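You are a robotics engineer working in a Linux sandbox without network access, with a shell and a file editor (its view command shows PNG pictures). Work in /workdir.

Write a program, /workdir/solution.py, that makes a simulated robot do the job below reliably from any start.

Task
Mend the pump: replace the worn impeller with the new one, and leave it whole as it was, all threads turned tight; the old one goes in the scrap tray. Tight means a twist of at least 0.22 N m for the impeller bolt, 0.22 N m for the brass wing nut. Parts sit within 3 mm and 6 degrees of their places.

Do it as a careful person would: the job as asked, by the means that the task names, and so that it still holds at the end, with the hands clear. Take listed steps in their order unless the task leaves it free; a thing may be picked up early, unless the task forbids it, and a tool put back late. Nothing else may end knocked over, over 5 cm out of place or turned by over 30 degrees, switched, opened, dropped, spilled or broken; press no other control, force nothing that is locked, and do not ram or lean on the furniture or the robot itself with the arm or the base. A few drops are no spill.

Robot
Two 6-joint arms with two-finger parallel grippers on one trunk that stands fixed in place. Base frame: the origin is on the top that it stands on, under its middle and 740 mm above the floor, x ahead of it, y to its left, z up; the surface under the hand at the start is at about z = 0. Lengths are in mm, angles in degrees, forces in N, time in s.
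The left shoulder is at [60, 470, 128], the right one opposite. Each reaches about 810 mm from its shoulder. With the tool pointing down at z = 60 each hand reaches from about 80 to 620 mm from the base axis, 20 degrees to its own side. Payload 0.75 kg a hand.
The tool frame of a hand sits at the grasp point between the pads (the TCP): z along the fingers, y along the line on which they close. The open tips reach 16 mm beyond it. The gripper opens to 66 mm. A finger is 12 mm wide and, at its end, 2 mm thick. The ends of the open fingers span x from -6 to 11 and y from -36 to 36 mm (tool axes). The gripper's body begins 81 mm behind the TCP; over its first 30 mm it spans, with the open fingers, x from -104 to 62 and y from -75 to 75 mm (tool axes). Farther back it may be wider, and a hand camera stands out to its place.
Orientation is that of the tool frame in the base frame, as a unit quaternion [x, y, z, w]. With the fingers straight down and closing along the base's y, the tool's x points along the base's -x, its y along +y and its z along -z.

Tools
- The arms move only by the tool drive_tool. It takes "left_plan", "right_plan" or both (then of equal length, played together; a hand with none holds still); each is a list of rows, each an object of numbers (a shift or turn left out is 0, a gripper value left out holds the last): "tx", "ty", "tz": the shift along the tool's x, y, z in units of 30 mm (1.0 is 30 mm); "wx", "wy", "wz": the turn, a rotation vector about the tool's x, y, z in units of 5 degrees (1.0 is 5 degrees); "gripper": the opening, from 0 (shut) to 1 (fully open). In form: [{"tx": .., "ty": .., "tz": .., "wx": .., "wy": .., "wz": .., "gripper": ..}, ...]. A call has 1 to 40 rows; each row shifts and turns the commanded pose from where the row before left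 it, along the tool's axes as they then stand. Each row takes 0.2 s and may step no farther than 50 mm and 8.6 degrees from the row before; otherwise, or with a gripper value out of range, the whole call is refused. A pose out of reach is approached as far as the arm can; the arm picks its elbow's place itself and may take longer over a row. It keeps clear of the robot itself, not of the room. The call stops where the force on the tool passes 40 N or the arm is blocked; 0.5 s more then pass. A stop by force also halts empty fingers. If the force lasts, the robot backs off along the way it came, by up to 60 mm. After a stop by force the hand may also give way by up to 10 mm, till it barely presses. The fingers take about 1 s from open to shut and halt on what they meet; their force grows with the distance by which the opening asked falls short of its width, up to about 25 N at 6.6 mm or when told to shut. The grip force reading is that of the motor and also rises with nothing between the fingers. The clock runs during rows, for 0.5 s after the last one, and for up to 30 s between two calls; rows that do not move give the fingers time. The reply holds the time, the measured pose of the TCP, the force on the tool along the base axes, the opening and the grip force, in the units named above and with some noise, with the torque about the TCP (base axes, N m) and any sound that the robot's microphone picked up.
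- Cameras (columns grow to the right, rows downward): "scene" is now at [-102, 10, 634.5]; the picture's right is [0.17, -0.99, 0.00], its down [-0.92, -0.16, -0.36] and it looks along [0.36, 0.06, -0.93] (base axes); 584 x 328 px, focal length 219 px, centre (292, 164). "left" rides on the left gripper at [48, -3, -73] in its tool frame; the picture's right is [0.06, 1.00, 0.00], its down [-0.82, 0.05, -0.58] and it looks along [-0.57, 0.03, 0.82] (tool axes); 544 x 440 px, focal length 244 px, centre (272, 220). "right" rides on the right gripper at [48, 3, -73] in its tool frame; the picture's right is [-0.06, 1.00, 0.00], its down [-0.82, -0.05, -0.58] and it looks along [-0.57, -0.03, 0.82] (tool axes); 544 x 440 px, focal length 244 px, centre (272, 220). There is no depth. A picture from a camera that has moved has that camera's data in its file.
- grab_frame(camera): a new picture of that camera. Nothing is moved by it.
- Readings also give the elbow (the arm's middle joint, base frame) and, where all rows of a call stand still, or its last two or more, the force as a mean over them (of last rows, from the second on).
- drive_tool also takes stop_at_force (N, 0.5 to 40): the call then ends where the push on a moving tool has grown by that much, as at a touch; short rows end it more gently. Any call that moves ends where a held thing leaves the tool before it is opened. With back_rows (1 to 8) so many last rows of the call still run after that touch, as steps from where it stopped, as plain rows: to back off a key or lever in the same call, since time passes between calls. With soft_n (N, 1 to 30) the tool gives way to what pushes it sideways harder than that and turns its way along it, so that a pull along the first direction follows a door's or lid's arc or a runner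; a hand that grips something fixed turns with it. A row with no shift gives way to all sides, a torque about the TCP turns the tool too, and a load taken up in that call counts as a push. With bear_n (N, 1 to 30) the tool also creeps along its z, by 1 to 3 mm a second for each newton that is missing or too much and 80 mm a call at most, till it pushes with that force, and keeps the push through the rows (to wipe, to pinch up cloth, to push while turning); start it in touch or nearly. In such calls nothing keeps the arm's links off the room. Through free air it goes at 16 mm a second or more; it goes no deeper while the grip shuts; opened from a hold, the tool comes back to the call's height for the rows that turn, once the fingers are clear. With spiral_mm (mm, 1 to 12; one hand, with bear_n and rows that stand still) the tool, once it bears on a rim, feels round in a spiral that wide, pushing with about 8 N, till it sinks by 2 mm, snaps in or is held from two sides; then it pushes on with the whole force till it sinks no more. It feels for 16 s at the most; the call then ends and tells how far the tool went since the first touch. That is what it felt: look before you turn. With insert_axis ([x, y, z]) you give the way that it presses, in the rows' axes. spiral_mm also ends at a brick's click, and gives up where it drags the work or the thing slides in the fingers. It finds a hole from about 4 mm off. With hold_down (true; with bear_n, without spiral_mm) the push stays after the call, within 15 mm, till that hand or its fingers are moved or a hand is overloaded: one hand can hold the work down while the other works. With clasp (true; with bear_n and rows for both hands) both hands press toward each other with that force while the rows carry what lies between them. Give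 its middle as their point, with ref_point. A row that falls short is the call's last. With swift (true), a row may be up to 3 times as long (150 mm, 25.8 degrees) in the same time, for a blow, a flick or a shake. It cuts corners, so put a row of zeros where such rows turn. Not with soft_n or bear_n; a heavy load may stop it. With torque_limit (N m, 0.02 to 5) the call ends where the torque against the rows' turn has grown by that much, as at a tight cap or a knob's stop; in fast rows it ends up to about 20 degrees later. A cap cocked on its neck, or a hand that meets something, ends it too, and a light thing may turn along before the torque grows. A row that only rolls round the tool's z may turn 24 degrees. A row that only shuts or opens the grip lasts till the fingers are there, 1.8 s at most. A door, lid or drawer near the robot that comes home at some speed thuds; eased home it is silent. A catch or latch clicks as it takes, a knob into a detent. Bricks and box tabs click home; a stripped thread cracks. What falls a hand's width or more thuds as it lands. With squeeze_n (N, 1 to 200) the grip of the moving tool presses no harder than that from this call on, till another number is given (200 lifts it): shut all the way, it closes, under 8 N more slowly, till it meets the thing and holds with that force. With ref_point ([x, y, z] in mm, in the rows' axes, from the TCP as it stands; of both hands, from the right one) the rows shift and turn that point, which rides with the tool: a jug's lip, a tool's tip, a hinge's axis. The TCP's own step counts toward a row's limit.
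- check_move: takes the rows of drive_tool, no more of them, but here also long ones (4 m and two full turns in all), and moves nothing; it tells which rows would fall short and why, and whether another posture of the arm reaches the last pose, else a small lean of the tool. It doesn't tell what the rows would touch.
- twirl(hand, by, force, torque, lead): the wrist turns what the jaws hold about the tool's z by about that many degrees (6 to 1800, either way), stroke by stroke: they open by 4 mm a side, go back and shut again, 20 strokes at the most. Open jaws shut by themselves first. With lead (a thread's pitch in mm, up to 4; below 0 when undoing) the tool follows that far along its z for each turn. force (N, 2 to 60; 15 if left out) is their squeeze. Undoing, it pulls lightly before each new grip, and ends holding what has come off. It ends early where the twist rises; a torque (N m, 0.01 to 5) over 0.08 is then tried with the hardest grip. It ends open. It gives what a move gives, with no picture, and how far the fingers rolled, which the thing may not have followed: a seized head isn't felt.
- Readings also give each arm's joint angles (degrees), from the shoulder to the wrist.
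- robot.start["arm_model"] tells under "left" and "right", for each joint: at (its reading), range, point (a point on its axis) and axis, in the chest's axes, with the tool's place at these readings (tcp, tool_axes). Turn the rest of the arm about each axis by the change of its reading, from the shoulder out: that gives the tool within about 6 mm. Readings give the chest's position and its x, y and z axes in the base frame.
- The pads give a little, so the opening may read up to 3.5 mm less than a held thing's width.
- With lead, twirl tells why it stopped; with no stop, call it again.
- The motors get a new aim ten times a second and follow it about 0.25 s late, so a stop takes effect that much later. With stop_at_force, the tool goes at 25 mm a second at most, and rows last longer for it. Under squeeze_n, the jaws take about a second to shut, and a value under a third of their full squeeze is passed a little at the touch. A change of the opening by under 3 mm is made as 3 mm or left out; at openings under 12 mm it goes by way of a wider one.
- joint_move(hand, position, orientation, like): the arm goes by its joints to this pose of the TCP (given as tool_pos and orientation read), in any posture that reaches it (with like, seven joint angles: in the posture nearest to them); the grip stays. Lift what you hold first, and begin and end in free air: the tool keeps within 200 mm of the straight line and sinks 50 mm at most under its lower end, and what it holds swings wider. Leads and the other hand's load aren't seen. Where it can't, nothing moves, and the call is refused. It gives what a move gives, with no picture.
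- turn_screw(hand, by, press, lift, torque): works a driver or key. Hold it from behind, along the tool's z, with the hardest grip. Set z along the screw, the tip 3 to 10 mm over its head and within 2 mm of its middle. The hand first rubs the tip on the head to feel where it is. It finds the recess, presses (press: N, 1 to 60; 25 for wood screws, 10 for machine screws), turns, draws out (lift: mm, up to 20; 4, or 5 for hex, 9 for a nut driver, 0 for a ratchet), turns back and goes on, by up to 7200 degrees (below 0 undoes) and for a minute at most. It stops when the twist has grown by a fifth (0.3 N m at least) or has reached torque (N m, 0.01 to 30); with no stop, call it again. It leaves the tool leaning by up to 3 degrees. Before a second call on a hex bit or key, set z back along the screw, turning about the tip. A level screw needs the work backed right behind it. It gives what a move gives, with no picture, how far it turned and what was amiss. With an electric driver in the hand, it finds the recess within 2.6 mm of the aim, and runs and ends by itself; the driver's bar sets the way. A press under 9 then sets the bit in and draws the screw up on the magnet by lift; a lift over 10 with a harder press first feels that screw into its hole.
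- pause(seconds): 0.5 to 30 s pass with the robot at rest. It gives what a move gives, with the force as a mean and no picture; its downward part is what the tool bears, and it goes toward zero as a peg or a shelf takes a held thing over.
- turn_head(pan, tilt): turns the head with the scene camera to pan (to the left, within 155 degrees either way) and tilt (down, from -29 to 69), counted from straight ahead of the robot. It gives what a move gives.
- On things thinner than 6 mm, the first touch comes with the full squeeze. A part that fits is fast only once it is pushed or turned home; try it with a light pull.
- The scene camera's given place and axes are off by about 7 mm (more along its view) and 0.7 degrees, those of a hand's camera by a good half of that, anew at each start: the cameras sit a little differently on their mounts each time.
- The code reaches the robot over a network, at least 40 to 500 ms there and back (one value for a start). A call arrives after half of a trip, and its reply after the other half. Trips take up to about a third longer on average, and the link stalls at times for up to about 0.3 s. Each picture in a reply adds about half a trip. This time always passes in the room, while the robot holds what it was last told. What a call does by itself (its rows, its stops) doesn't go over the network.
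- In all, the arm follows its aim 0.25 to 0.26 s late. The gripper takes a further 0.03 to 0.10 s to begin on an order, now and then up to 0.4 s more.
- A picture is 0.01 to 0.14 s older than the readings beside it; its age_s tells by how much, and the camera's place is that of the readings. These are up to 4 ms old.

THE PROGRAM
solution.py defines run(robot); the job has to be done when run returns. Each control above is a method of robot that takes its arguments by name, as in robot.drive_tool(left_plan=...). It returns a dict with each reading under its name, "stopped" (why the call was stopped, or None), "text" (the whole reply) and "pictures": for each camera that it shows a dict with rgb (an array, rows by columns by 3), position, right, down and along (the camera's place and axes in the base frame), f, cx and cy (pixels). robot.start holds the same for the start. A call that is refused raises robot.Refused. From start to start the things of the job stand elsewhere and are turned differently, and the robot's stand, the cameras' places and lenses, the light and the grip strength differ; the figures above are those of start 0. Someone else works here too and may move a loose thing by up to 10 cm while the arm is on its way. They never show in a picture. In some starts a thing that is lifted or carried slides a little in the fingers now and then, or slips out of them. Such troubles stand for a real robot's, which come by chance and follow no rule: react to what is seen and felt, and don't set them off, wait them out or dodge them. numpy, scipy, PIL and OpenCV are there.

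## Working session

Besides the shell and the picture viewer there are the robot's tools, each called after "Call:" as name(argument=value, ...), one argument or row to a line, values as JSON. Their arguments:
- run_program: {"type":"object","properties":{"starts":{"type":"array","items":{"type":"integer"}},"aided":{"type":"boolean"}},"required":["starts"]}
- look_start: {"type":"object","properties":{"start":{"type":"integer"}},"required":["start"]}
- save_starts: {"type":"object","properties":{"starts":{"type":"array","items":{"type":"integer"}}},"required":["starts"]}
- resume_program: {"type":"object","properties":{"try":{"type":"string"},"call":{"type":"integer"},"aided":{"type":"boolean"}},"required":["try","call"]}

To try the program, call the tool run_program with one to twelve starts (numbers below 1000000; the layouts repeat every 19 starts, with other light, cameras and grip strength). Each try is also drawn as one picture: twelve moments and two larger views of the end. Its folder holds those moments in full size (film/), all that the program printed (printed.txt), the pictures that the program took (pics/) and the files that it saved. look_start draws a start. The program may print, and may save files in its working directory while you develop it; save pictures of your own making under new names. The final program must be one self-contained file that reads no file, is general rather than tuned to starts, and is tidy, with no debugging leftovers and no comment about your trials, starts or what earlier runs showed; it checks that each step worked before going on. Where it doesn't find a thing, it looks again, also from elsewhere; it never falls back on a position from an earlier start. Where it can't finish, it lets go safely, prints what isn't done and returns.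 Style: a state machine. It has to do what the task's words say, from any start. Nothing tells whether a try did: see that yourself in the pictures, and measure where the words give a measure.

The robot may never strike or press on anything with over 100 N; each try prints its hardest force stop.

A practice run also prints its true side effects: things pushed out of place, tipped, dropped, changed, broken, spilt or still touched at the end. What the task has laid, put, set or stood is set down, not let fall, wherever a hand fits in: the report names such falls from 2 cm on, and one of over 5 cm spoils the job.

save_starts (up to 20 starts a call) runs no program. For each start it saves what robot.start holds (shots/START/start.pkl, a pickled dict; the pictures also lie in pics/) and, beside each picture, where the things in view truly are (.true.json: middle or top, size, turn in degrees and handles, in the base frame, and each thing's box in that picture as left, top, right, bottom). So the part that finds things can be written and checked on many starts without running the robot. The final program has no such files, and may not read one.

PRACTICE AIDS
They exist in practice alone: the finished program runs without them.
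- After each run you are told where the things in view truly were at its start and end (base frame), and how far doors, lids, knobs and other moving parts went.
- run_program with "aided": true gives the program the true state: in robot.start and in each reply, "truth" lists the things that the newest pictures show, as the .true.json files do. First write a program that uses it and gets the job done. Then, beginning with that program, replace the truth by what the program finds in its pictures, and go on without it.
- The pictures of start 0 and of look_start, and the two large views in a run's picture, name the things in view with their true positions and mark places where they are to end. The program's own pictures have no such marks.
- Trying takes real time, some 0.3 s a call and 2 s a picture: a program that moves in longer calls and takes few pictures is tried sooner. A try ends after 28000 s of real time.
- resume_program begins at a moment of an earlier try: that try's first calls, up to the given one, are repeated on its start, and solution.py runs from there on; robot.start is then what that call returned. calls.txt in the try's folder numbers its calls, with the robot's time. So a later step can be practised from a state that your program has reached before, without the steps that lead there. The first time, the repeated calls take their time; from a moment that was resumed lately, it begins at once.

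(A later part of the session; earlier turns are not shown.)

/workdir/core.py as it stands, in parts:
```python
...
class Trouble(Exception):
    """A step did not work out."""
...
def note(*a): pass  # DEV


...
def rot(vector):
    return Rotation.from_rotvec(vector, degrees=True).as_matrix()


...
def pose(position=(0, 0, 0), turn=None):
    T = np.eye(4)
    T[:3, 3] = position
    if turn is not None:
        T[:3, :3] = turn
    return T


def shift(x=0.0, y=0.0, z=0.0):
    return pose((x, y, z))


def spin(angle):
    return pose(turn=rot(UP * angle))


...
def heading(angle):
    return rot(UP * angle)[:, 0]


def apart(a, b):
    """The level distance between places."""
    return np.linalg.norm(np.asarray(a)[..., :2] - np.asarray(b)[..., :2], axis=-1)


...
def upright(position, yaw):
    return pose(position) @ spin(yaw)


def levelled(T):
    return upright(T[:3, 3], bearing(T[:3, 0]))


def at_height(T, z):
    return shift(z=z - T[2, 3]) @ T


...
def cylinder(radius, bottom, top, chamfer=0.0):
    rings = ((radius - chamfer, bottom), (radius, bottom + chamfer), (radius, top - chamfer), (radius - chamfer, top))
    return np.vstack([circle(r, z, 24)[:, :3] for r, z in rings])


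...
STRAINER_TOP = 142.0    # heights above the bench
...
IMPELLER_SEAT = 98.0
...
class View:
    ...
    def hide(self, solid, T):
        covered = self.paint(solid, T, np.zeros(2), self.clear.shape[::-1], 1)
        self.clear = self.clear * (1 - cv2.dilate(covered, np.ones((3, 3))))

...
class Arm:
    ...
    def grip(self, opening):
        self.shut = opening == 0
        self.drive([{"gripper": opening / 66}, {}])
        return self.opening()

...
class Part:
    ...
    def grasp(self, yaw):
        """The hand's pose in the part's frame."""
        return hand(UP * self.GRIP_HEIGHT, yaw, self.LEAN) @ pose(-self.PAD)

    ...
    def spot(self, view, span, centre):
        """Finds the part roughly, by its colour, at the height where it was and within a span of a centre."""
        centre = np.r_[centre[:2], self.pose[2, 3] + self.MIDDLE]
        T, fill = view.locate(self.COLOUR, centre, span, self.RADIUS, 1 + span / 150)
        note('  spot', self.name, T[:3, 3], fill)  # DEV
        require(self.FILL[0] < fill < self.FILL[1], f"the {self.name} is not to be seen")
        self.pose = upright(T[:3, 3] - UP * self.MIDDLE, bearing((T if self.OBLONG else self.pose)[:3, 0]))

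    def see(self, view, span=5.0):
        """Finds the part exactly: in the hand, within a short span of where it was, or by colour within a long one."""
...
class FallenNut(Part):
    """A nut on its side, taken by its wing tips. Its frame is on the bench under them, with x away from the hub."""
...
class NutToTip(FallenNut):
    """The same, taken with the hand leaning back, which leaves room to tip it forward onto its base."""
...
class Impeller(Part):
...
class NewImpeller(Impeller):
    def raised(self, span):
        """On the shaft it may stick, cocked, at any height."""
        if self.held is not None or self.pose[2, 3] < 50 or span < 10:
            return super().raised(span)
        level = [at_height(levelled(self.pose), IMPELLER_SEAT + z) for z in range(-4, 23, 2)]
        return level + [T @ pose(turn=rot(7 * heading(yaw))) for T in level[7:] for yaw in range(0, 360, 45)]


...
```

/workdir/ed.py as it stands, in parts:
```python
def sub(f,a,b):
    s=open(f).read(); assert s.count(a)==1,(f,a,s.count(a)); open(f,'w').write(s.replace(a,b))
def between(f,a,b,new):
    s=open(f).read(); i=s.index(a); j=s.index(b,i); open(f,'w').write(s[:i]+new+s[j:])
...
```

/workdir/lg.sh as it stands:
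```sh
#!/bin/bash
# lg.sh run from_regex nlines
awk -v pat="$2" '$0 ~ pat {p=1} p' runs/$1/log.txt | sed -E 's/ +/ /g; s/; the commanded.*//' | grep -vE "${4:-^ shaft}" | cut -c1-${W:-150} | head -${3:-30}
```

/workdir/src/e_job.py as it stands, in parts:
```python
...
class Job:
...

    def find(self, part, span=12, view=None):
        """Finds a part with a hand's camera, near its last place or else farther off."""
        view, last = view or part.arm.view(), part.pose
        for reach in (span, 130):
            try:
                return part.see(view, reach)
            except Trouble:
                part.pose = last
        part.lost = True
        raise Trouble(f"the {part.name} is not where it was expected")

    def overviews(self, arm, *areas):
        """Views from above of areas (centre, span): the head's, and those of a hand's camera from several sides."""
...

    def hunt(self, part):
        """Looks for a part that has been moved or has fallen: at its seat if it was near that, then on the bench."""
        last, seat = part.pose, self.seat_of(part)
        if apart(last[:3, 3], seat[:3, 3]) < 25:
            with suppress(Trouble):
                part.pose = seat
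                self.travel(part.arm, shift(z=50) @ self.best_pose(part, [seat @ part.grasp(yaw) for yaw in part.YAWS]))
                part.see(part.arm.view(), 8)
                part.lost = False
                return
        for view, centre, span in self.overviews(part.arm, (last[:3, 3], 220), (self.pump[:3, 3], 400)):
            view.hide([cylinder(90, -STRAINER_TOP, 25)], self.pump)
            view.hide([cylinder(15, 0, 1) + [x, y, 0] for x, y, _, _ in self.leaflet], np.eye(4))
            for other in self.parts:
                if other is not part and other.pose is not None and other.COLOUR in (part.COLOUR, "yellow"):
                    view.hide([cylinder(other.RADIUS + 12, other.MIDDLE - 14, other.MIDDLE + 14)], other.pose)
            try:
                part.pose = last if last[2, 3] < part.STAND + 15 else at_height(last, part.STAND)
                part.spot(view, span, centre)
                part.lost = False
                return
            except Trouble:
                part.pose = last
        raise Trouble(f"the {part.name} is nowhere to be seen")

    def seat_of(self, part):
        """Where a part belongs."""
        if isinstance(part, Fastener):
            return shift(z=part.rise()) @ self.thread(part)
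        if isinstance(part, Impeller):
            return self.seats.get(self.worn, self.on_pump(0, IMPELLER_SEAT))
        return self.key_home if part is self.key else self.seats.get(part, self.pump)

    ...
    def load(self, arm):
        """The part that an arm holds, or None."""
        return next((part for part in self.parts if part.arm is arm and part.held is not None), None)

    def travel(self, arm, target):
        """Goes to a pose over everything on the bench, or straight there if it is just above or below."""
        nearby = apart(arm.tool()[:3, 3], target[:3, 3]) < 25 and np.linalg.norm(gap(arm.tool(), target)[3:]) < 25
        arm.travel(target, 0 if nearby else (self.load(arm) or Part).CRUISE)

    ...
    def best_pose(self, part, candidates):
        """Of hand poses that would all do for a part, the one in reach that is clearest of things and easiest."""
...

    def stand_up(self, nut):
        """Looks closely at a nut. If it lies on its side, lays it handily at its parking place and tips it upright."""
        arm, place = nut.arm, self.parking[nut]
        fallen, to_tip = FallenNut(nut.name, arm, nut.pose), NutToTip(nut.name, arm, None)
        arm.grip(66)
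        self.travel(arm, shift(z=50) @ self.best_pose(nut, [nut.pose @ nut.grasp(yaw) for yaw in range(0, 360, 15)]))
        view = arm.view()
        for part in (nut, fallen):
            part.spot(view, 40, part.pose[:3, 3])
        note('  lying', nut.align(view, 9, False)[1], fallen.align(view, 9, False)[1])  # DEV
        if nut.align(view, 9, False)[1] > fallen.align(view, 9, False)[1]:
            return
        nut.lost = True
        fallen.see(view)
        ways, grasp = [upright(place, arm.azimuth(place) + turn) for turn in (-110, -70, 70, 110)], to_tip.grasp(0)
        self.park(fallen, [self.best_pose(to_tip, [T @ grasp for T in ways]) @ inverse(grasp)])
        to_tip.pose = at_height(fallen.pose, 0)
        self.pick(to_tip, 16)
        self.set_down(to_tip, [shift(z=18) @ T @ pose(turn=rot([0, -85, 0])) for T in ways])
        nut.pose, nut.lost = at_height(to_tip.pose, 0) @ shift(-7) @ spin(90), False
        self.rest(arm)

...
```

Call:
run_program(
  starts=[245,256,257,258,259,260,261,262,263,264,265,266],
)

```text
start 245: the program ran to its end; ended at 1854 s after 1328 calls; force stops 0; side effects: none; picture: runs/074_start245/film.png
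truly, at the start (base frame, mm): new impeller middle [113.0, -120.0, 10.0], turned 138.0 degrees; pump strainer middle [190.0, 50.0, 134.0], turned -90.0 degrees; brass wing nut middle [190.0, 112.0, 154.0], turned -90.0 degrees; brass wing nut middle [190.0, -12.0, 154.0], turned -90.0 degrees; worn impeller middle [190.0, 50.0, 108.0], turned -90.0 degrees; scrap tray top [171.0, -314.0, 4.0], turned 58.0 degrees; yellow hex key middle [259.0, -186.0, 62.0], turned 0.0 degrees; scrap tray middle [171.0, -314.0, 15.0], turned -122.0 degrees; leaflet middle [483.0, 306.0, 133.0], turned -86.0 degrees
truly, at the end (base frame, mm): new impeller middle [190.0, 50.0, 108.0], turned 157.0 degrees; pump strainer middle [191.0, 51.0, 134.0], turned -90.0 degrees; brass wing nut middle [190.0, 112.0, 154.0], turned -150.0 degrees; brass wing nut middle [190.0, -12.0, 154.0], turned 110.0 degrees; worn impeller middle [178.0, -311.0, 14.0], turned -180.0 degrees; scrap tray top [171.0, -314.0, 4.0], turned 58.0 degrees; yellow hex key middle [262.0, -185.0, 62.0], turned -1.0 degrees; scrap tray middle [171.0, -314.0, 15.0], turned -122.0 degrees; leaflet middle [483.0, 306.0, 133.0], turned -86.0 degrees
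The pump is mended.

start 256: the program ran to its end; ended at 1904 s after 1437 calls; force stops 0; side effects: none; picture: runs/074_start256/film.png
truly, at the start (base frame, mm): new impeller middle [122.0, -126.0, 10.0], turned 54.0 degrees; pump strainer middle [190.0, 50.0, 134.0], turned -90.0 degrees; brass wing nut middle [190.0, 112.0, 154.0], turned -90.0 degrees; brass wing nut middle [190.0, -12.0, 154.0], turned -90.0 degrees; worn impeller middle [190.0, 50.0, 108.0], turned -90.0 degrees; scrap tray top [214.0, -297.0, 4.0], turned 88.0 degrees; yellow hex key middle [259.0, -186.0, 62.0], turned 0.0 degrees; leaflet middle [459.0, 231.0, 133.0], turned -97.0 degrees; scrap tray middle [214.0, -297.0, 15.0], turned -92.0 degrees
truly, at the end (base frame, mm): new impeller middle [190.0, 50.0, 108.0], turned 89.0 degrees; pump strainer middle [191.0, 50.0, 134.0], turned -90.0 degrees; brass wing nut middle [190.0, 112.0, 154.0], turned -160.0 degrees; brass wing nut middle [190.0, -12.0, 154.0], turned 110.0 degrees; worn impeller middle [218.0, -296.0, 14.0], turned -133.0 degrees; scrap tray top [214.0, -297.0, 4.0], turned 88.0 degrees; yellow hex key middle [260.0, -188.0, 62.0], turned -1.0 degrees; scrap tray middle [214.0, -297.0, 15.0], turned -92.0 degrees; leaflet middle [459.0, 231.0, 133.0], turned -97.0 degrees
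The pump is mended.

start 257: the program ran to its end; ended at 1802 s after 1378 calls; force stops 0; side effects: none; picture: runs/074_start257/film.png
truly, at the start (base frame, mm): new impeller middle [97.0, -123.0, 10.0], turned -63.0 degrees; pump strainer middle [190.0, 50.0, 134.0], turned -90.0 degrees; brass wing nut middle [190.0, 112.0, 154.0], turned -90.0 degrees; brass wing nut middle [190.0, -12.0, 154.0], turned -90.0 degrees; worn impeller middle [190.0, 50.0, 108.0], turned -90.0 degrees; scrap tray top [138.0, -297.0, 4.0], turned 70.0 degrees; yellow hex key middle [259.0, -186.0, 62.0], turned 0.0 degrees; scrap tray middle [138.0, -297.0, 15.0], turned -110.0 degrees; leaflet middle [463.0, 338.0, 133.0], turned -85.0 degrees
truly, at the end (base frame, mm): new impeller middle [190.0, 50.0, 108.0], turned -30.0 degrees; pump strainer middle [191.0, 51.0, 134.0], turned -90.0 degrees; brass wing nut middle [190.0, 112.0, 154.0], turned -148.0 degrees; brass wing nut middle [190.0, -12.0, 154.0], turned 107.0 degrees; worn impeller middle [142.0, -292.0, 14.0], turned 148.0 degrees; scrap tray top [138.0, -297.0, 4.0], turned 70.0 degrees; yellow hex key middle [259.0, -184.0, 62.0], turned 3.0 degrees; leaflet middle [463.0, 338.0, 133.0], turned -85.0 degrees; scrap tray middle [138.0, -297.0, 15.0], turned -110.0 degrees
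The pump is mended.

start 258: the program ran to its end; ended at 1910 s after 1326 calls; force stops 0; side effects: none; picture: runs/074_start258/film.png
truly, at the start (base frame, mm): new impeller middle [96.0, -108.0, 10.0], turned 118.0 degrees; pump strainer middle [190.0, 50.0, 134.0], turned -90.0 degrees; brass wing nut middle [190.0, 112.0, 154.0], turned -90.0 degrees; brass wing nut middle [190.0, -12.0, 154.0], turned -90.0 degrees; worn impeller middle [190.0, 50.0, 108.0], turned -90.0 degrees; scrap tray top [55.0, -256.0, 4.0], turned 81.0 degrees; yellow hex key middle [259.0, -186.0, 62.0], turned 0.0 degrees; leaflet middle [381.0, 390.0, 133.0], turned -98.0 degrees; scrap tray middle [55.0, -256.0, 15.0], turned -99.0 degrees
truly, at the end (base frame, mm): new impeller middle [190.0, 50.0, 108.0], turned 149.0 degrees; pump strainer middle [190.0, 50.0, 134.0], turned -90.0 degrees; brass wing nut middle [190.0, 112.0, 154.0], turned -144.0 degrees; brass wing nut middle [190.0, -12.0, 154.0], turned 111.0 degrees; worn impeller middle [51.0, -254.0, 14.0], turned -135.0 degrees; scrap tray top [55.0, -256.0, 4.0], turned 82.0 degrees; leaflet middle [381.0, 390.0, 133.0], turned -98.0 degrees; yellow hex key middle [259.0, -186.0, 62.0], turned 1.0 degrees; scrap tray middle [55.0, -256.0, 15.0], turned -98.0 degrees
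The pump is mended.

start 259: the program ran to its end; ended at 680 s after 371 calls; force stops 0; side effects: none; picture: runs/074_start259/film.png
truly, at the start (base frame, mm): new impeller middle [66.0, -118.0, 10.0], turned -51.0 degrees; pump strainer middle [190.0, 50.0, 134.0], turned -90.0 degrees; brass wing nut middle [190.0, 112.0, 154.0], turned -90.0 degrees; brass wing nut middle [190.0, -12.0, 154.0], turned -90.0 degrees; worn impeller middle [190.0, 50.0, 108.0], turned -90.0 degrees; scrap tray top [108.0, -264.0, 4.0], turned 78.0 degrees; yellow hex key middle [259.0, -186.0, 62.0], turned 0.0 degrees; leaflet middle [440.0, 198.0, 133.0], turned -87.0 degrees; scrap tray middle [108.0, -264.0, 15.0], turned -102.0 degrees
truly, at the end (base frame, mm): new impeller middle [66.0, -118.0, 10.0], turned -51.0 degrees; pump strainer middle [189.0, 56.0, 147.0], turned -91.0 degrees; brass wing nut middle [45.0, 239.0, 12.0], turned 58.0 degrees; brass wing nut middle [293.0, -406.0, 12.0], turned -16.0 degrees; worn impeller middle [190.0, 50.0, 108.0], turned -90.0 degrees; scrap tray top [108.0, -264.0, 4.0], turned 78.0 degrees; yellow hex key middle [259.0, -186.0, 62.0], turned 0.0 degrees; scrap tray middle [108.0, -264.0, 15.0], turned -102.0 degrees; leaflet middle [440.0, 198.0, 133.0], turned -87.0 degrees
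park_strainer: stopped in row 5 (left hand): the held thing left the tool; the commanded pose is now the measured one
park_strainer: the left arm cannot get at the strainer
park_strainer: the left arm cannot get at the strainer
park_strainer: the left arm cannot get at the strainer
park_strainer: the left arm cannot get at the strainer
park_strainer: the left arm cannot get at the strainer
park_strainer: the left arm cannot get at the strainer
Not done: open the pump, scrap the worn impeller, seat the new impeller, tighten the impeller bolt, seat the strainer, tighten the left wing nut, tighten the right wing nut

start 260: the program ran to its end; ended at 1972 s after 1476 calls; force stops 0; side effects: none; picture: runs/074_start260/film.png
truly, at the start (base frame, mm): new impeller middle [125.0, -81.0, 10.0], turned 170.0 degrees; pump strainer middle [190.0, 100.0, 134.0], turned -90.0 degrees; brass wing nut middle [190.0, 162.0, 154.0], turned -90.0 degrees; brass wing nut middle [190.0, 38.0, 154.0], turned -90.0 degrees; worn impeller middle [190.0, 100.0, 108.0], turned -90.0 degrees; scrap tray top [158.0, -238.0, 4.0], turned 73.0 degrees; yellow hex key middle [259.0, -136.0, 62.0], turned 0.0 degrees; leaflet middle [493.0, 228.0, 133.0], turned -88.0 degrees; scrap tray middle [158.0, -238.0, 15.0], turned -107.0 degrees
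truly, at the end (base frame, mm): new impeller middle [190.0, 100.0, 108.0], turned -150.0 degrees; pump strainer middle [190.0, 100.0, 134.0], turned -89.0 degrees; brass wing nut middle [190.0, 162.0, 154.0], turned -146.0 degrees; brass wing nut middle [190.0, 38.0, 154.0], turned 99.0 degrees; worn impeller middle [155.0, -232.0, 14.0], turned -115.0 degrees; scrap tray top [158.0, -238.0, 4.0], turned 73.0 degrees; scrap tray middle [158.0, -238.0, 15.0], turned -107.0 degrees; yellow hex key middle [263.0, -135.0, 62.0], turned 2.0 degrees; leaflet middle [493.0, 228.0, 133.0], turned -88.0 degrees
The pump is mended.

start 261: the program ran to its end; ended at 2036 s after 1363 calls; force stops 0; side effects: none; picture: runs/074_start261/film.png
truly, at the start (base frame, mm): new impeller middle [122.0, -127.0, 10.0], turned -100.0 degrees; pump strainer middle [190.0, 50.0, 134.0], turned -90.0 degrees; brass wing nut middle [190.0, 112.0, 154.0], turned -90.0 degrees; brass wing nut middle [190.0, -12.0, 154.0], turned -90.0 degrees; worn impeller middle [190.0, 50.0, 108.0], turned -90.0 degrees; scrap tray top [63.0, -282.0, 4.0], turned 75.0 degrees; yellow hex key middle [259.0, -186.0, 62.0], turned 0.0 degrees; leaflet middle [446.0, 204.0, 133.0], turned -88.0 degrees; scrap tray middle [63.0, -282.0, 15.0], turned -105.0 degrees
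truly, at the end (base frame, mm): new impeller middle [190.0, 50.0, 108.0], turned -31.0 degrees; pump strainer middle [191.0, 50.0, 134.0], turned -90.0 degrees; brass wing nut middle [190.0, 112.0, 154.0], turned -146.0 degrees; brass wing nut middle [190.0, -12.0, 154.0], turned 113.0 degrees; worn impeller middle [67.0, -280.0, 14.0], turned 165.0 degrees; scrap tray top [63.0, -282.0, 4.0], turned 75.0 degrees; yellow hex key middle [262.0, -188.0, 62.0], turned 0.0 degrees; scrap tray middle [63.0, -282.0, 15.0], turned -105.0 degrees; leaflet middle [446.0, 204.0, 133.0], turned -88.0 degrees
The pump is mended.

start 262: the program ran to its end; ended at 2046 s after 1394 calls; force stops 0; side effects: none; picture: runs/074_start262/film.png
truly, at the start (base frame, mm): new impeller middle [48.0, -120.0, 10.0], turned -85.0 degrees; pump strainer middle [190.0, 0.0, 134.0], turned -90.0 degrees; brass wing nut middle [190.0, 62.0, 154.0], turned -90.0 degrees; brass wing nut middle [190.0, -62.0, 154.0], turned -90.0 degrees; worn impeller middle [190.0, 0.0, 108.0], turned -90.0 degrees; scrap tray top [44.0, -265.0, 4.0], turned 95.0 degrees; yellow hex key middle [259.0, -236.0, 62.0], turned 0.0 degrees; scrap tray middle [44.0, -265.0, 15.0], turned -85.0 degrees
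truly, at the end (base frame, mm): new impeller middle [190.0, 0.0, 108.0], turned -92.0 degrees; pump strainer middle [189.0, -1.0, 134.0], turned -90.0 degrees; brass wing nut middle [190.0, 62.0, 154.0], turned -149.0 degrees; brass wing nut middle [190.0, -62.0, 154.0], turned 111.0 degrees; worn impeller middle [49.0, -262.0, 14.0], turned -135.0 degrees; scrap tray top [44.0, -265.0, 4.0], turned 95.0 degrees; yellow hex key middle [261.0, -237.0, 62.0], turned -5.0 degrees; scrap tray middle [44.0, -265.0, 15.0], turned -85.0 degrees
The pump is mended.

start 263: the program ran to its end; ended at 1942 s after 1464 calls; force stops 0; side effects: none; picture: runs/074_start263/film.png
truly, at the start (base frame, mm): new impeller middle [19.0, -138.0, 10.0], turned -83.0 degrees; pump strainer middle [190.0, 0.0, 134.0], turned -90.0 degrees; brass wing nut middle [190.0, 62.0, 154.0], turned -90.0 degrees; brass wing nut middle [190.0, -62.0, 154.0], turned -90.0 degrees; worn impeller middle [190.0, 0.0, 108.0], turned -90.0 degrees; scrap tray top [80.0, -278.0, 4.0], turned 98.0 degrees; yellow hex key middle [259.0, -236.0, 62.0], turned 0.0 degrees; leaflet middle [387.0, 335.0, 133.0], turned -89.0 degrees; scrap tray middle [80.0, -278.0, 15.0], turned -82.0 degrees
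truly, at the end (base frame, mm): new impeller middle [190.0, 0.0, 108.0], turned -90.0 degrees; pump strainer middle [190.0, -1.0, 134.0], turned -90.0 degrees; brass wing nut middle [190.0, 62.0, 154.0], turned 33.0 degrees; brass wing nut middle [190.0, -62.0, 154.0], turned 110.0 degrees; worn impeller middle [78.0, -273.0, 14.0], turned -149.0 degrees; scrap tray top [80.0, -278.0, 4.0], turned 98.0 degrees; leaflet middle [387.0, 335.0, 133.0], turned -89.0 degrees; yellow hex key middle [261.0, -232.0, 62.0], turned 4.0 degrees; scrap tray middle [80.0, -278.0, 15.0], turned -82.0 degrees
The pump is mended.

start 264: the program ran to its end; ended at 1892 s after 1398 calls; force stops 0; side effects: none; picture: runs/074_start264/film.png
truly, at the start (base frame, mm): new impeller middle [113.0, -120.0, 10.0], turned 138.0 degrees; pump strainer middle [190.0, 50.0, 134.0], turned -90.0 degrees; brass wing nut middle [190.0, 112.0, 154.0], turned -90.0 degrees; brass wing nut middle [190.0, -12.0, 154.0], turned -90.0 degrees; worn impeller middle [190.0, 50.0, 108.0], turned -90.0 degrees; scrap tray top [171.0, -314.0, 4.0], turned 58.0 degrees; yellow hex key middle [259.0, -186.0, 62.0], turned 0.0 degrees; leaflet middle [483.0, 306.0, 133.0], turned -86.0 degrees; scrap tray middle [171.0, -314.0, 15.0], turned -122.0 degrees
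truly, at the end (base frame, mm): new impeller middle [190.0, 50.0, 108.0], turned 151.0 degrees; pump strainer middle [190.0, 49.0, 134.0], turned -90.0 degrees; brass wing nut middle [190.0, 112.0, 154.0], turned -155.0 degrees; brass wing nut middle [190.0, -12.0, 154.0], turned 114.0 degrees; worn impeller middle [165.0, -326.0, 14.0], turned 124.0 degrees; scrap tray top [171.0, -314.0, 4.0], turned 58.0 degrees; yellow hex key middle [260.0, -188.0, 62.0], turned -1.0 degrees; scrap tray middle [171.0, -314.0, 15.0], turned -122.0 degrees; leaflet middle [483.0, 306.0, 133.0], turned -86.0 degrees
The pump is mended.

start 265: the program ran to its end; ended at 1740 s after 1362 calls; force stops 0; side effects: none; picture: runs/074_start265/film.png
truly, at the start (base frame, mm): new impeller middle [45.0, -115.0, 10.0], turned 78.0 degrees; pump strainer middle [190.0, 50.0, 134.0], turned -90.0 degrees; brass wing nut middle [190.0, 112.0, 154.0], turned -90.0 degrees; brass wing nut middle [190.0, -12.0, 154.0], turned -90.0 degrees; worn impeller middle [190.0, 50.0, 108.0], turned -90.0 degrees; scrap tray top [71.0, -260.0, 4.0], turned 83.0 degrees; yellow hex key middle [259.0, -186.0, 62.0], turned 0.0 degrees; leaflet middle [426.0, 265.0, 133.0], turned -92.0 degrees; scrap tray middle [71.0, -260.0, 15.0], turned -97.0 degrees
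truly, at the end (base frame, mm): new impeller middle [190.0, 50.0, 108.0], turned 91.0 degrees; pump strainer middle [190.0, 50.0, 134.0], turned -91.0 degrees; brass wing nut middle [190.0, 112.0, 154.0], turned -148.0 degrees; brass wing nut middle [190.0, -12.0, 154.0], turned 119.0 degrees; worn impeller middle [67.0, -256.0, 14.0], turned -133.0 degrees; scrap tray top [71.0, -259.0, 4.0], turned 83.0 degrees; yellow hex key middle [259.0, -184.0, 62.0], turned 4.0 degrees; leaflet middle [426.0, 265.0, 133.0], turned -92.0 degrees; scrap tray middle [71.0, -259.0, 15.0], turned -97.0 degrees
The pump is mended.

start 266: the program ran to its end; ended at 1743 s after 1393 calls; force stops 0; side effects: none; picture: runs/074_start266/film.png
truly, at the start (base frame, mm): new impeller middle [126.0, -70.0, 10.0], turned 87.0 degrees; pump strainer middle [140.0, 100.0, 134.0], turned -90.0 degrees; brass wing nut middle [140.0, 162.0, 154.0], turned -90.0 degrees; brass wing nut middle [140.0, 38.0, 154.0], turned -90.0 degrees; worn impeller middle [140.0, 100.0, 108.0], turned -90.0 degrees; scrap tray top [17.0, -212.0, 4.0], turned 100.0 degrees; leaflet middle [456.0, 378.0, 133.0], turned -90.0 degrees; yellow hex key middle [209.0, -136.0, 62.0], turned 0.0 degrees
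truly, at the end (base frame, mm): new impeller middle [140.0, 100.0, 108.0], turned 151.0 degrees; pump strainer middle [141.0, 100.0, 134.0], turned -90.0 degrees; brass wing nut middle [140.0, 162.0, 154.0], turned -155.0 degrees; brass wing nut middle [140.0, 38.0, 154.0], turned 126.0 degrees; worn impeller middle [19.0, -209.0, 14.0], turned -91.0 degrees; scrap tray top [18.0, -212.0, 4.0], turned 100.0 degrees; leaflet middle [456.0, 378.0, 133.0], turned -90.0 degrees; yellow hex key middle [212.0, -136.0, 62.0], turned 0.0 degrees
The pump is mended.
```

```bash
cd /workdir && ./lg.sh 074_start259 "== lift_strainer" 34; tail -n +1 runs/074_start259/trace.txt | awk '$1>=296 && $1<=330' | cut -c1-150 | tail -22
```

```text
== lift_strainer call 301 t 565.1
 best -0.85 -90
 see strainer [188.11 50.54 142.83] 90 0.2 d [0.16 0.86 0.77] 2.87
 see strainer [188. 50.31 143.91] 90 0.2 d [-0.12 -0.24 1.09] 2.79
 glide 17 3.9 4.7 [[-0.1, 0.1, -0.0, -0.1, -0.3], [0.3, -0.1, -0.1, -0.1, -0.0], [2.9, 2.2, 1.8, 1.3, -0.0]]
 see strainer [187.73 50.76 144.17] 90 0.3 d [-0.27 0.45 0.26] 2.2
 glide 11 9.2 9.5 [[-0.2, -0.9, 0.4, -0.0, -0.8], [-0.1, -0.0, 0.1, -0.1, -0.1], [-10.8, -8.7, -3.5, -2.3, -0.4]]
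== park_strainer call 334 t 610.0
 best -1.9 -90
 STOP stopped in row 5 (left hand): the held thing left the tool
TROUBLE Trouble('stopped in row 5 (left hand): the held thing left the tool
== park_strainer call 335 t 612.8
 spot strainer [-23.03 2.53 28. ] 0.6
TROUBLE Trouble('the left arm cannot get at the strainer')
== park_strainer call 344 t 631.5
TROUBLE Trouble('the left arm cannot get at the strainer')
== park_strainer call 347 t 636.5
TROUBLE Trouble('the left arm cannot get at the strainer')
== park_strainer call 350 t 641.6
TROUBLE Trouble('the left arm cannot get at the strainer')
== park_strainer call 353 t 646.8
TROUBLE Trouble('the left arm cannot get at the strainer')
== park_strainer call 356 t 652.1
TROUBLE Trouble('the left arm cannot get at the strainer')
== park_strainer call 359 t 657.2
end call 371 t 679.5
308 l 1 ask -0.1 0.8 -3.0 p 190.7 50.3 170.0 F 4.2 -19.4 3.8 M 0.37 0.03 0.02 o 65.7 0.1 q 73.0 16.8 0.0 78.7 -0.7 85.3 -15.9 
309 l 1 ask 0.1 0.3 -2.6 p 190.5 51.3 167.2 F 5.7 -19.6 4.5 M 0.33 0.06 0.00 o 65.7 0.0 q 73.0 16.6 0.0 79.4 -0.7 84.7 -15.9 
310 l 1 ask 0.2 -0.3 -1.7 p 190.7 51.3 166.0 F 5.7 -17.6 3.8 M 0.36 0.00 0.06 o 65.7 0.0 q 73.0 16.6 0.0 79.7 -0.7 84.4 -15.9 
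311 l 1 ask 0.1 -0.3 -1.3 p 190.8 51.1 165.9 F 5.2 -15.2 3.6 M 0.36 0.05 0.06 o 65.7 0.1 q 73.0 16.5 0.0 79.8 -0.7 84.2 -15.9 
312 l 1 ask 0.0 -0.2 -1.2 p 191.1 50.9 165.9 F 3.6 -13.6 3.7 M 0.37 0.02 0.06 o 65.7 0.1 q 73.0 16.5 0.0 79.8 -0.7 84.1 -15.9 
313 l 1 ask -0.1 -0.1 -1.2 p 191.2 50.5 166.0 F 5.1 -15.4 4.4 M 0.35 0.09 0.01 o 65.7 0.0 q 73.0 16.5 0.0 79.9 -0.7 83.9 -15.9 
314 l 1 ask -0.2 0.2 -1.3 p 190.9 51.3 163.7 F 4.7 -15.8 3.9 M 0.37 0.03 0.03 o 65.7 0.0 q 73.0 16.4 0.0 80.4 -0.7 83.5 -15.9 
315 l 1 ask -0.0 -0.3 -1.0 p 191.0 51.1 163.3 F 5.2 -15.1 4.7 M 0.37 0.08 -0.03 o 65.7 0.0 q 73.0 16.4 0.0 80.5 -0.7 83.4 -15.9 
316 l 1 ask -0.1 -0.2 -1.0 p 191.0 50.9 162.6 F 5.3 -14.6 3.3 M 0.34 0.07 -0.02 o 65.7 0.1 q 73.0 16.4 0.0 80.7 -0.7 83.1 -15.9 
317 l 1 ask -0.1 -0.1 -1.0 p 191.0 50.8 162.5 F 4.7 -14.5 4.7 M 0.33 0.08 0.00 o 65.7 0.1 q 73.0 16.4 0.0 80.7 -0.7 83.0 -15.9 
318 l 1 ask -0.1 0.0 -1.0 p 191.1 51.0 162.1 F 4.0 -12.4 3.7 M 0.33 0.04 0.02 o 65.7 0.0 q 73.0 16.3 0.0 80.9 -0.7 82.9 -15.9 
319 l 1 ask -0.1 -0.1 -1.0 p 190.8 50.7 161.4 F 3.3 -12.6 4.7 M 0.34 0.08 0.04 o 65.7 0.0 q 73.0 16.3 0.0 81.0 -0.7 82.6 -15.9 
320 l 1 ask 0.0 0.1 -1.0 p 190.7 50.8 161.0 F 4.7 -12.4 5.0 M 0.36 0.07 -0.02 o 65.7 0.0 q 73.0 16.3 0.0 81.1 -0.7 82.5 -15.9 
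321 l 1 ask 0.1 0.0 -1.0 p 190.7 50.9 160.5 F 4.6 -12.4 3.5 M 0.36 0.06 0.06 o 65.7 0.1 q 73.0 16.3 0.0 81.2 -0.7 82.4 -15.9 
322 l 1 ask 0.1 -0.0 -1.0 p 190.7 51.1 159.2 F 4.5 -12.4 4.7 M 0.36 0.04 -0.04 o 65.7 0.0 q 73.0 16.2 0.0 81.5 -0.7 82.1 -15.9 
323 l 2 ask 0.0 0.0 0.0 p 190.6 51.3 159.0 F 2.5 -8.7 3.3 M 0.25 0.15 0.03 o 31.0 33.1 q 73.0 16.2 0.0 81.6 -0.7 82.1 -15.9 
325 l 1 ask -0.0 -0.0 3.0 p 190.5 51.6 159.0 F 1.2 -3.1 -3.2 M -0.49 -0.14 -0.04 o 31.0 33.2 q 73.0 16.2 0.0 81.6 -0.7 82.1 -15.9 
326 l 1 ask 0.0 -0.2 3.0 p 190.4 52.0 159.7 F -0.8 5.4 -10.1 M -0.43 -0.09 -0.01 o 31.0 33.4 q 73.0 16.2 0.0 81.5 -0.7 82.4 -15.9 
327 l 1 ask 0.1 -0.5 3.0 p 190.3 52.2 162.6 F -1.1 7.0 -9.3 M -0.42 -0.08 -0.01 o 31.0 32.8 q 73.0 16.2 0.0 81.0 -0.7 83.0 -15.9 
328 l 1 ask 0.2 -0.6 3.0 p 190.2 51.8 166.6 F -3.3 8.8 -9.2 M -0.37 -0.09 -0.02 o 31.0 33.4 q 73.0 16.2 0.0 80.2 -0.7 83.9 -15.9 
329 l 1 ask 0.2 -0.4 3.0 p 190.6 51.4 170.9 F -3.5 11.2 -8.8 M -0.29 -0.07 -0.01 o 31.0 32.9 q 73.0 16.2 0.0 79.4 -0.7 84.7 -15.9 
330 l 1 ask 0.0 -0.2 3.0 p 190.5 51.3 173.2 F -2.2 10.2 -9.0 M -0.31 -0.12 0.04 o 31.0 33.0 q 73.0 16.2 0.0 78.9 -0.7 85.3 -15.9 
```

View /workdir/runs/074_start259/film.png

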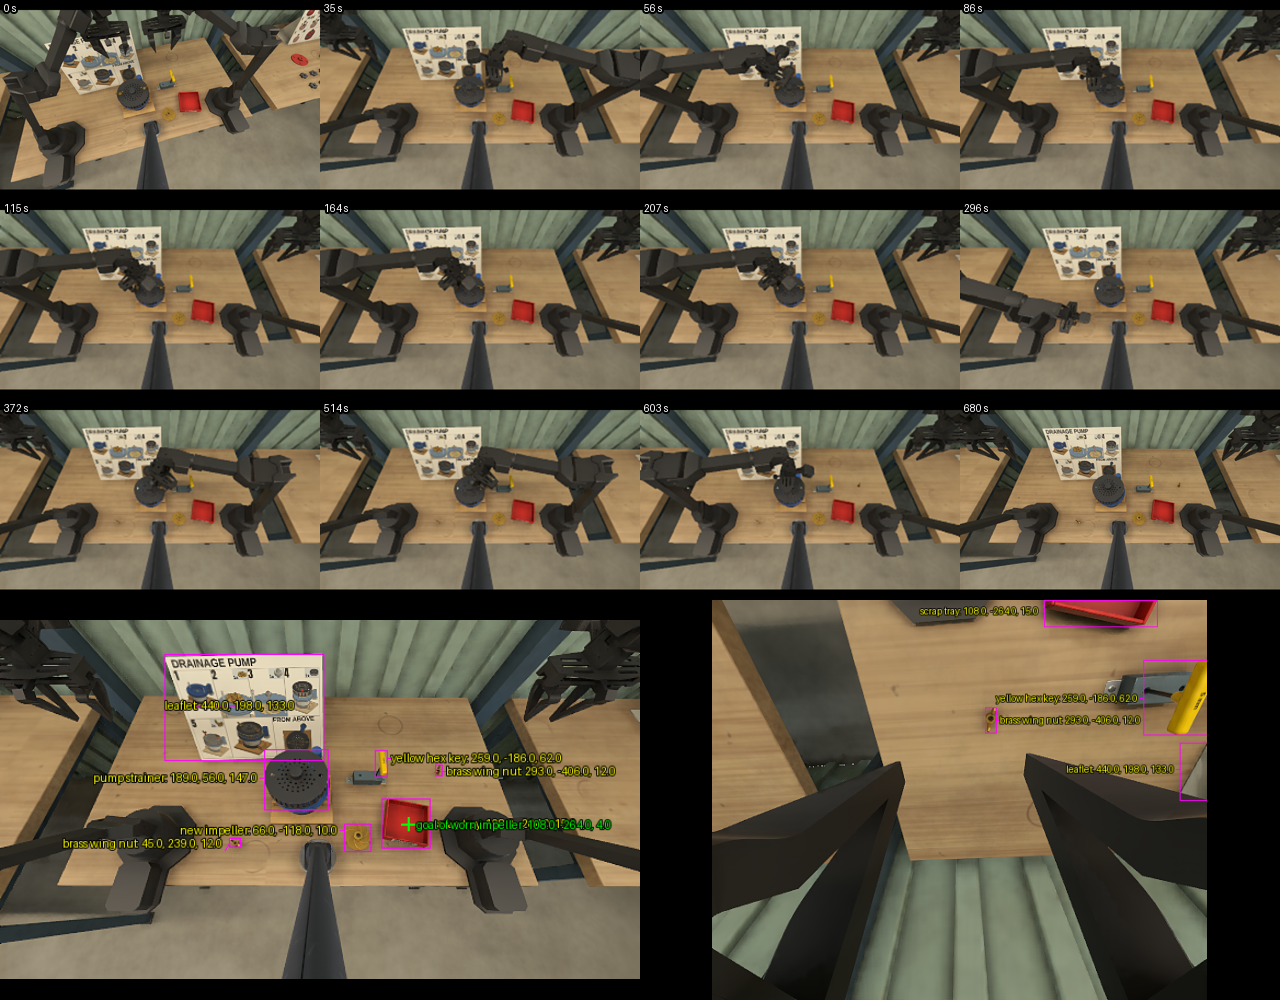

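```bash
cd /workdir && sed -n 128,205p src/a_geometry.py
```

```text
def circle(radius, z, count, centre=(0, 0), polarity=0):
    a = (np.arange(count) + 0.5) * 2 * np.pi / count
    out = np.stack([np.cos(a), np.sin(a), np.zeros(count)], 1)
    return np.hstack([out * radius + [*centre, z], np.cross(UP, out), out, np.full((count, 1), polarity)])


def segment(a, b, count, out, polarity=0):
    a, b = np.array(a, float), np.array(b, float)
    t = (np.arange(count)[:, None] + 0.5) / count
    rest = np.r_[(b - a) / np.linalg.norm(b - a), out, polarity]
    return np.hstack([a + t * (b - a), np.tile(rest, (count, 1))])


def vane(turn):
    """Both upper edges of one of the impeller's swept vanes."""
    spine = np.array([radius * heading(turn - 27 + 2.15 * radius) + UP * 9.5 for radius in range(17, 40, 2)])
    across = np.cross(UP, np.diff(spine, axis=0))
    across *= 1.2 / np.linalg.norm(across, axis=1, keepdims=True)
    return np.vstack([segment(a + s * n, b + s * n, 1, s * n)
                      for a, b, n in zip(spine, spine[1:], across) for s in (1, -1)])


def cylinder(radius, bottom, top, chamfer=0.0):
    rings = ((radius - chamfer, bottom), (radius, bottom + chamfer), (radius, top - chamfer), (radius - chamfer, top))
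    return np.vstack([circle(r, z, 24)[:, :3] for r, z in rings])


def rounded_box(size, radius, z):
    ball = np.vstack([circle(np.cos(a), np.sin(a), 16)[:, :3] for a in np.radians([-80, -55, -30, -8, 8, 30, 55, 80])])
    return np.sign(ball) * (np.array(size) / 2 - radius) + radius * ball + UP * z


def finger_outline(opening):
    parts, y = [], opening / 2
    for s in (1, -1):
        parts += [segment((1, s * (y + 0.15), 15.3), (7.8, s * (y + 0.2), 15.5), 14, (0, -s, 1), 1),
                  segment((-1.2, s * (y + 0.25), 13.4), (-10.78, s * (y + 2.81), -14), 24, (-1, -s, 0), 1),
                  segment((9.7, s * (y + 2.08), 13.55), (13.34, s * (y + 9.65), -4), 24, (1, 0, 0), 1)]
    return np.vstack(parts)


def finger_solid(opening):
    finger = np.array([(-25, 6, -55), (-1.2, 0, 13.4), (1, 0, 15.6), (8, 0, 15.6), (9.9, 2, 13.6),
                       (13.5, 9.7, -4), (21, 25, -38), (-25, 70, -55)]) + [0, opening / 2, 0]
    return [finger, finger * [1, -1, 1]]


# Origins: the strainer's top face, the housing's top face, the impeller's and the nut's underside,
# the bolt's top and the key's tip. The studs, the wings and the key's handle lie along x.
HOLES = np.array([radius * heading(360 * k / count) for radius, count in ((26.42, 12), (37.58, 18), (48.8, 22))
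                  for k in range(count) if count != 22 or k % 11])
STRAINER = np.vstack([circle(82, 0, 120, polarity=1)] + [circle(2.75, 0, 8, hole[:2], 1) for hole in HOLES])
IMPELLER = np.vstack([circle(40, 3, 80), circle(13, 19.5, 40), circle(6.2, 20, 20, polarity=1)])
VANES = np.vstack([vane(turn) for turn in range(0, 360, 60)])
BOLT = [cylinder(10.15, -12, -6.3, 0.8), cylinder(4.8, -7, 0, 0.3)]
KEY_HOLE = circle(3.1, -1.2, 24, polarity=1)
KEY_END = circle(2.3, 0.2, 40)[np.r_[:6, 34:40]]
KEY_SHAFT = np.vstack([segment((0, s * 2.5, 50), (0, s * 2.5, 2), 30, (0, s, 0), 1) for s in (1, -1)] + [KEY_END])
STUD_END = np.vstack([segment((0, s * 4.1, 0.5), (0, s * 4.1, 8), 8, (0, s, 0), -1) for s in (1, -1)]
                     + [circle(4.1, 0, 24, polarity=-1)[np.r_[:5, 19:24]], circle(3.2, 12, 24, polarity=-1)[8:16]])
KEY_BAR = [rounded_box((78, 15, 20), 4.7, 0)]
KEY_HANDLE = [KEY_BAR[0] + UP * 106.5, cylinder(4.5, 86, 98)]
WING = np.array([(x, y, z) for x, z in ((6, 1), (6, 8), (13.6, 21), (16, 21), (19.5, 20), (19.5, 15)) for y in (-2, 2)])
NUT = [cylinder(8, 0.5, 10.2, 0.8), WING, WING * [-1, 1, 1]]
TRAY = [np.array([(x, y, z) for x in (-62.5, 62.5) for y in (-62.5, 62.5) for z in (-4, 26)])]
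IMPELLER_BULK = [cylinder(41, 0, 11), cylinder(14, 0, 21)]

STRAINER_TOP = 142.0    # heights above the bench
HOUSING_TOP = 108.0
IMPELLER_SEAT = 98.0
BOLT_TOP = 131.0
BLOCK_TOP = 34.0
KEY_TIP = 4.0
TRAY_FLOOR = 4.0
STUD_TOP = 153.0
STUD = 62.0             # from the pump's axis
BOARD = (98.0, 82.0)    # how far the board under the pump reaches, along and across the studs
POLE = np.array([0.0, 0.0, 35.0, 700.0])    # the trunk: x, y, radius, top
```

```bash
cd /workdir && ls runs/074_start259/pics | tail -5; f=$(ls runs/074_start259/pics/*scene*.png | tail -1); python3 -c "
import cv2,sys
im=cv2.imread('$f'); cv2.imwrite('v/a.png',cv2.resize(im,None,fx=1.5,fy=1.5))"
```

```text
351_left.png
369_left.json
369_left.png
389_scene.json
389_scene.png
```

View /workdir/v/a.png

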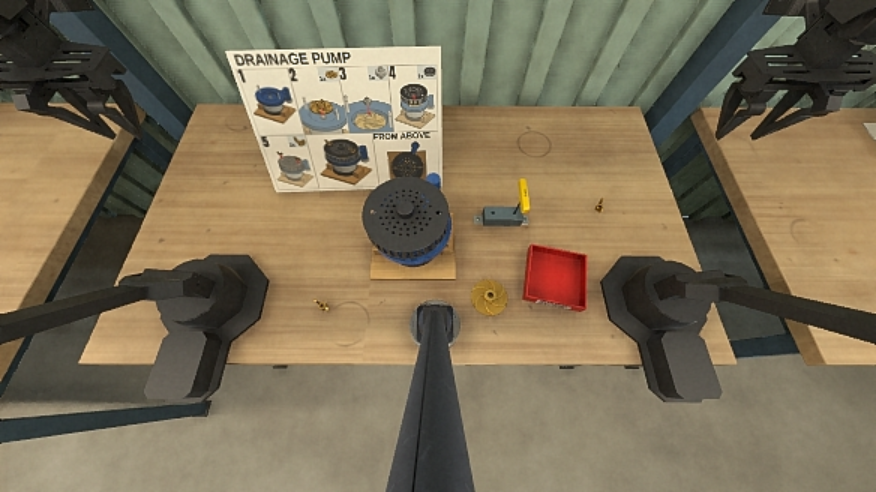

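```bash
cd /workdir && cat > e24.py <<'EOF'
from ed import *
between(E,'''    def hunt(self, part):''','''    def seat_of(self, part):''','''    def clues(self, part, decoys):
        """Where a lost part may be: at its seat if it was near that or in the air, and wherever its colour shows."""
        last, seat = part.pose, self.seat_of(part)
        if apart(last[:3, 3], seat[:3, 3]) < 25 or last[2, 3] > part.STAND + 40:
            yield seat
        for view, centre, span in self.overviews(part.arm, (last[:3, 3], 220), (self.pump[:3, 3], 400)):
            view.hide([cylinder(90, -STRAINER_TOP, 25)], self.pump)
            view.hide([cylinder(15, 0, 1) + [x, y, 0] for x, y, _, _ in self.leaflet], np.eye(4))
            alike = [(other, other.pose) for other in self.parts
                     if other is not part and other.pose is not None and other.COLOUR in (part.COLOUR, "yellow")]
            for other, T in alike + [(part, T) for T in decoys]:
                view.hide([cylinder(other.RADIUS + 12, other.MIDDLE - 14, other.MIDDLE + 14)], T)
            with suppress(Trouble):
                part.pose = last if last[2, 3] < part.STAND + 15 else at_height(last, part.STAND)
                part.spot(view, span, centre)
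                yield part.pose

    def hunt(self, part):
        """Follows the clues to a part that has been moved or has fallen, till a close view bears one out."""
        arm, last, decoys = part.arm, part.pose, []
        for clue in self.clues(part, decoys):
            part.pose = clue
            if self.load(arm) is not None:
                return None
            with suppress(Trouble):
                arm.grip(66)
                grasps = [clue @ part.grasp(yaw) for yaw in range(0, 360, 15)]
                self.travel(arm, shift(z=55) @ self.best_pose(part, grasps))
                view = arm.view()
                if self.is_loose_nut(part):
                    part.spot(view, 40, clue[:3, 3])
                else:
                    self.find(part, 20, view, 60)
                return view
            decoys.append(clue)
        part.pose = last
        raise Trouble(f"the {part.name} is nowhere to be seen")

    def is_loose_nut(self, part):
        return part in self.nuts and part.pose[2, 3] < 50

''')
sub(E,'''    def find(self, part, span=12, view=None):''','''    def find(self, part, span=12, view=None, far=130):''')
sub(E,'''        for reach in (span, 130):''','''        for reach in (span, far):''')
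between(E,'''    def stand_up(self, nut):''','''        note('  lying\'''','''    def stand_up(self, nut, view):
        """If a close view shows a nut on its side, lays it handily at its parking place and tips it upright."""
        arm, place = nut.arm, self.parking[nut]
        fallen, to_tip = FallenNut(nut.name, arm, nut.pose), NutToTip(nut.name, arm, None)
        fallen.spot(view, 40, nut.pose[:3, 3])
''')
sub(E,'''        nut.lost = True
        fallen.see(view)
''','''        fallen.see(view)
''')
sub(E,'''        nut.pose, nut.lost = at_height(to_tip.pose, 0) @ shift(-7) @ spin(90), False
''','''        nut.pose = at_height(to_tip.pose, 0) @ shift(-7) @ spin(90)
''')
sub(E,'''                self.hunt(part)
                if part in self.nuts and part.pose[2, 3] < 50:
                    self.stand_up(part)
''','''                view = self.hunt(part)
                if view is not None and self.is_loose_nut(part):
                    self.stand_up(part, view)
                part.lost = False
''')
sub(D,'''class NewImpeller(Impeller):
    def raised(self, span):
        """On the shaft it may stick, cocked, at any height."""
        if self.held is not None or self.pose[2, 3] < 50 or span < 10:
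            return super().raised(span)
        level = [at_height(levelled(self.pose), IMPELLER_SEAT + z) for z in range(-4, 23, 2)]
        return level + [T @ pose(turn=rot(7 * heading(yaw))) for T in level[7:] for yaw in range(0, 360, 45)]


''','')
sub(D,'''    GUIDED, ASKEW, TIPS = 10.0, (3, 3, 180), (0, -7, 7, -14, 14)

''','''    GUIDED, ASKEW, TIPS = 10.0, (3, 3, 180), (0, -7, 7, -14, 14)

    def raised(self, span):
        """A wide search allows for it having stuck on the shaft, cocked, at any height."""
        if self.held is not None or self.pose[2, 3] < 50 or span < 20:
            return super().raised(span)
        level = [at_height(levelled(self.pose), IMPELLER_SEAT + z) for z in range(-4, 23, 2)]
        return level + [T @ pose(turn=rot(7 * heading(yaw))) for T in level[7:] for yaw in range(0, 360, 45)]

''')
sub(E,'''NewImpeller("new''','''Impeller("new''')
sub(E,'''        new.pose = shift(z=2) @ seat
        self.find(new)
''','''        new.pose = shift(z=2) @ seat
        self.find(new, 20)
''')
EOF
python3 e24.py && grep -n "NewImpeller" src/*.py; cat p1.py; sed -n '/def stand_up/,/^    # ---- turning/p' src/e_job.py
```

```text
import core,numpy as np
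def patch(job,note):
    job.troubled=True
    for a in job.arms:
        if not hasattr(a,'shut'): a.shut=job.load(a) is not None
    def stand_up(self, nut, view):
        """If a close view shows a nut on its side, lays it handily at its parking place and tips it upright."""
        arm, place = nut.arm, self.parking[nut]
        fallen, to_tip = FallenNut(nut.name, arm, nut.pose), NutToTip(nut.name, arm, None)
        fallen.spot(view, 40, nut.pose[:3, 3])
        note('  lying', nut.align(view, 9, False)[1], fallen.align(view, 9, False)[1])  # DEV
        if nut.align(view, 9, False)[1] > fallen.align(view, 9, False)[1]:
            return
        fallen.see(view)
        ways, grasp = [upright(place, arm.azimuth(place) + turn) for turn in (-110, -70, 70, 110)], to_tip.grasp(0)
        self.park(fallen, [self.best_pose(to_tip, [T @ grasp for T in ways]) @ inverse(grasp)])
        to_tip.pose = at_height(fallen.pose, 0)
        self.pick(to_tip, 16)
        self.set_down(to_tip, [shift(z=18) @ T @ pose(turn=rot([0, -85, 0])) for T in ways])
        nut.pose = at_height(to_tip.pose, 0) @ shift(-7) @ spin(90)
        self.rest(arm)

    # ---- turning threads by hand
```

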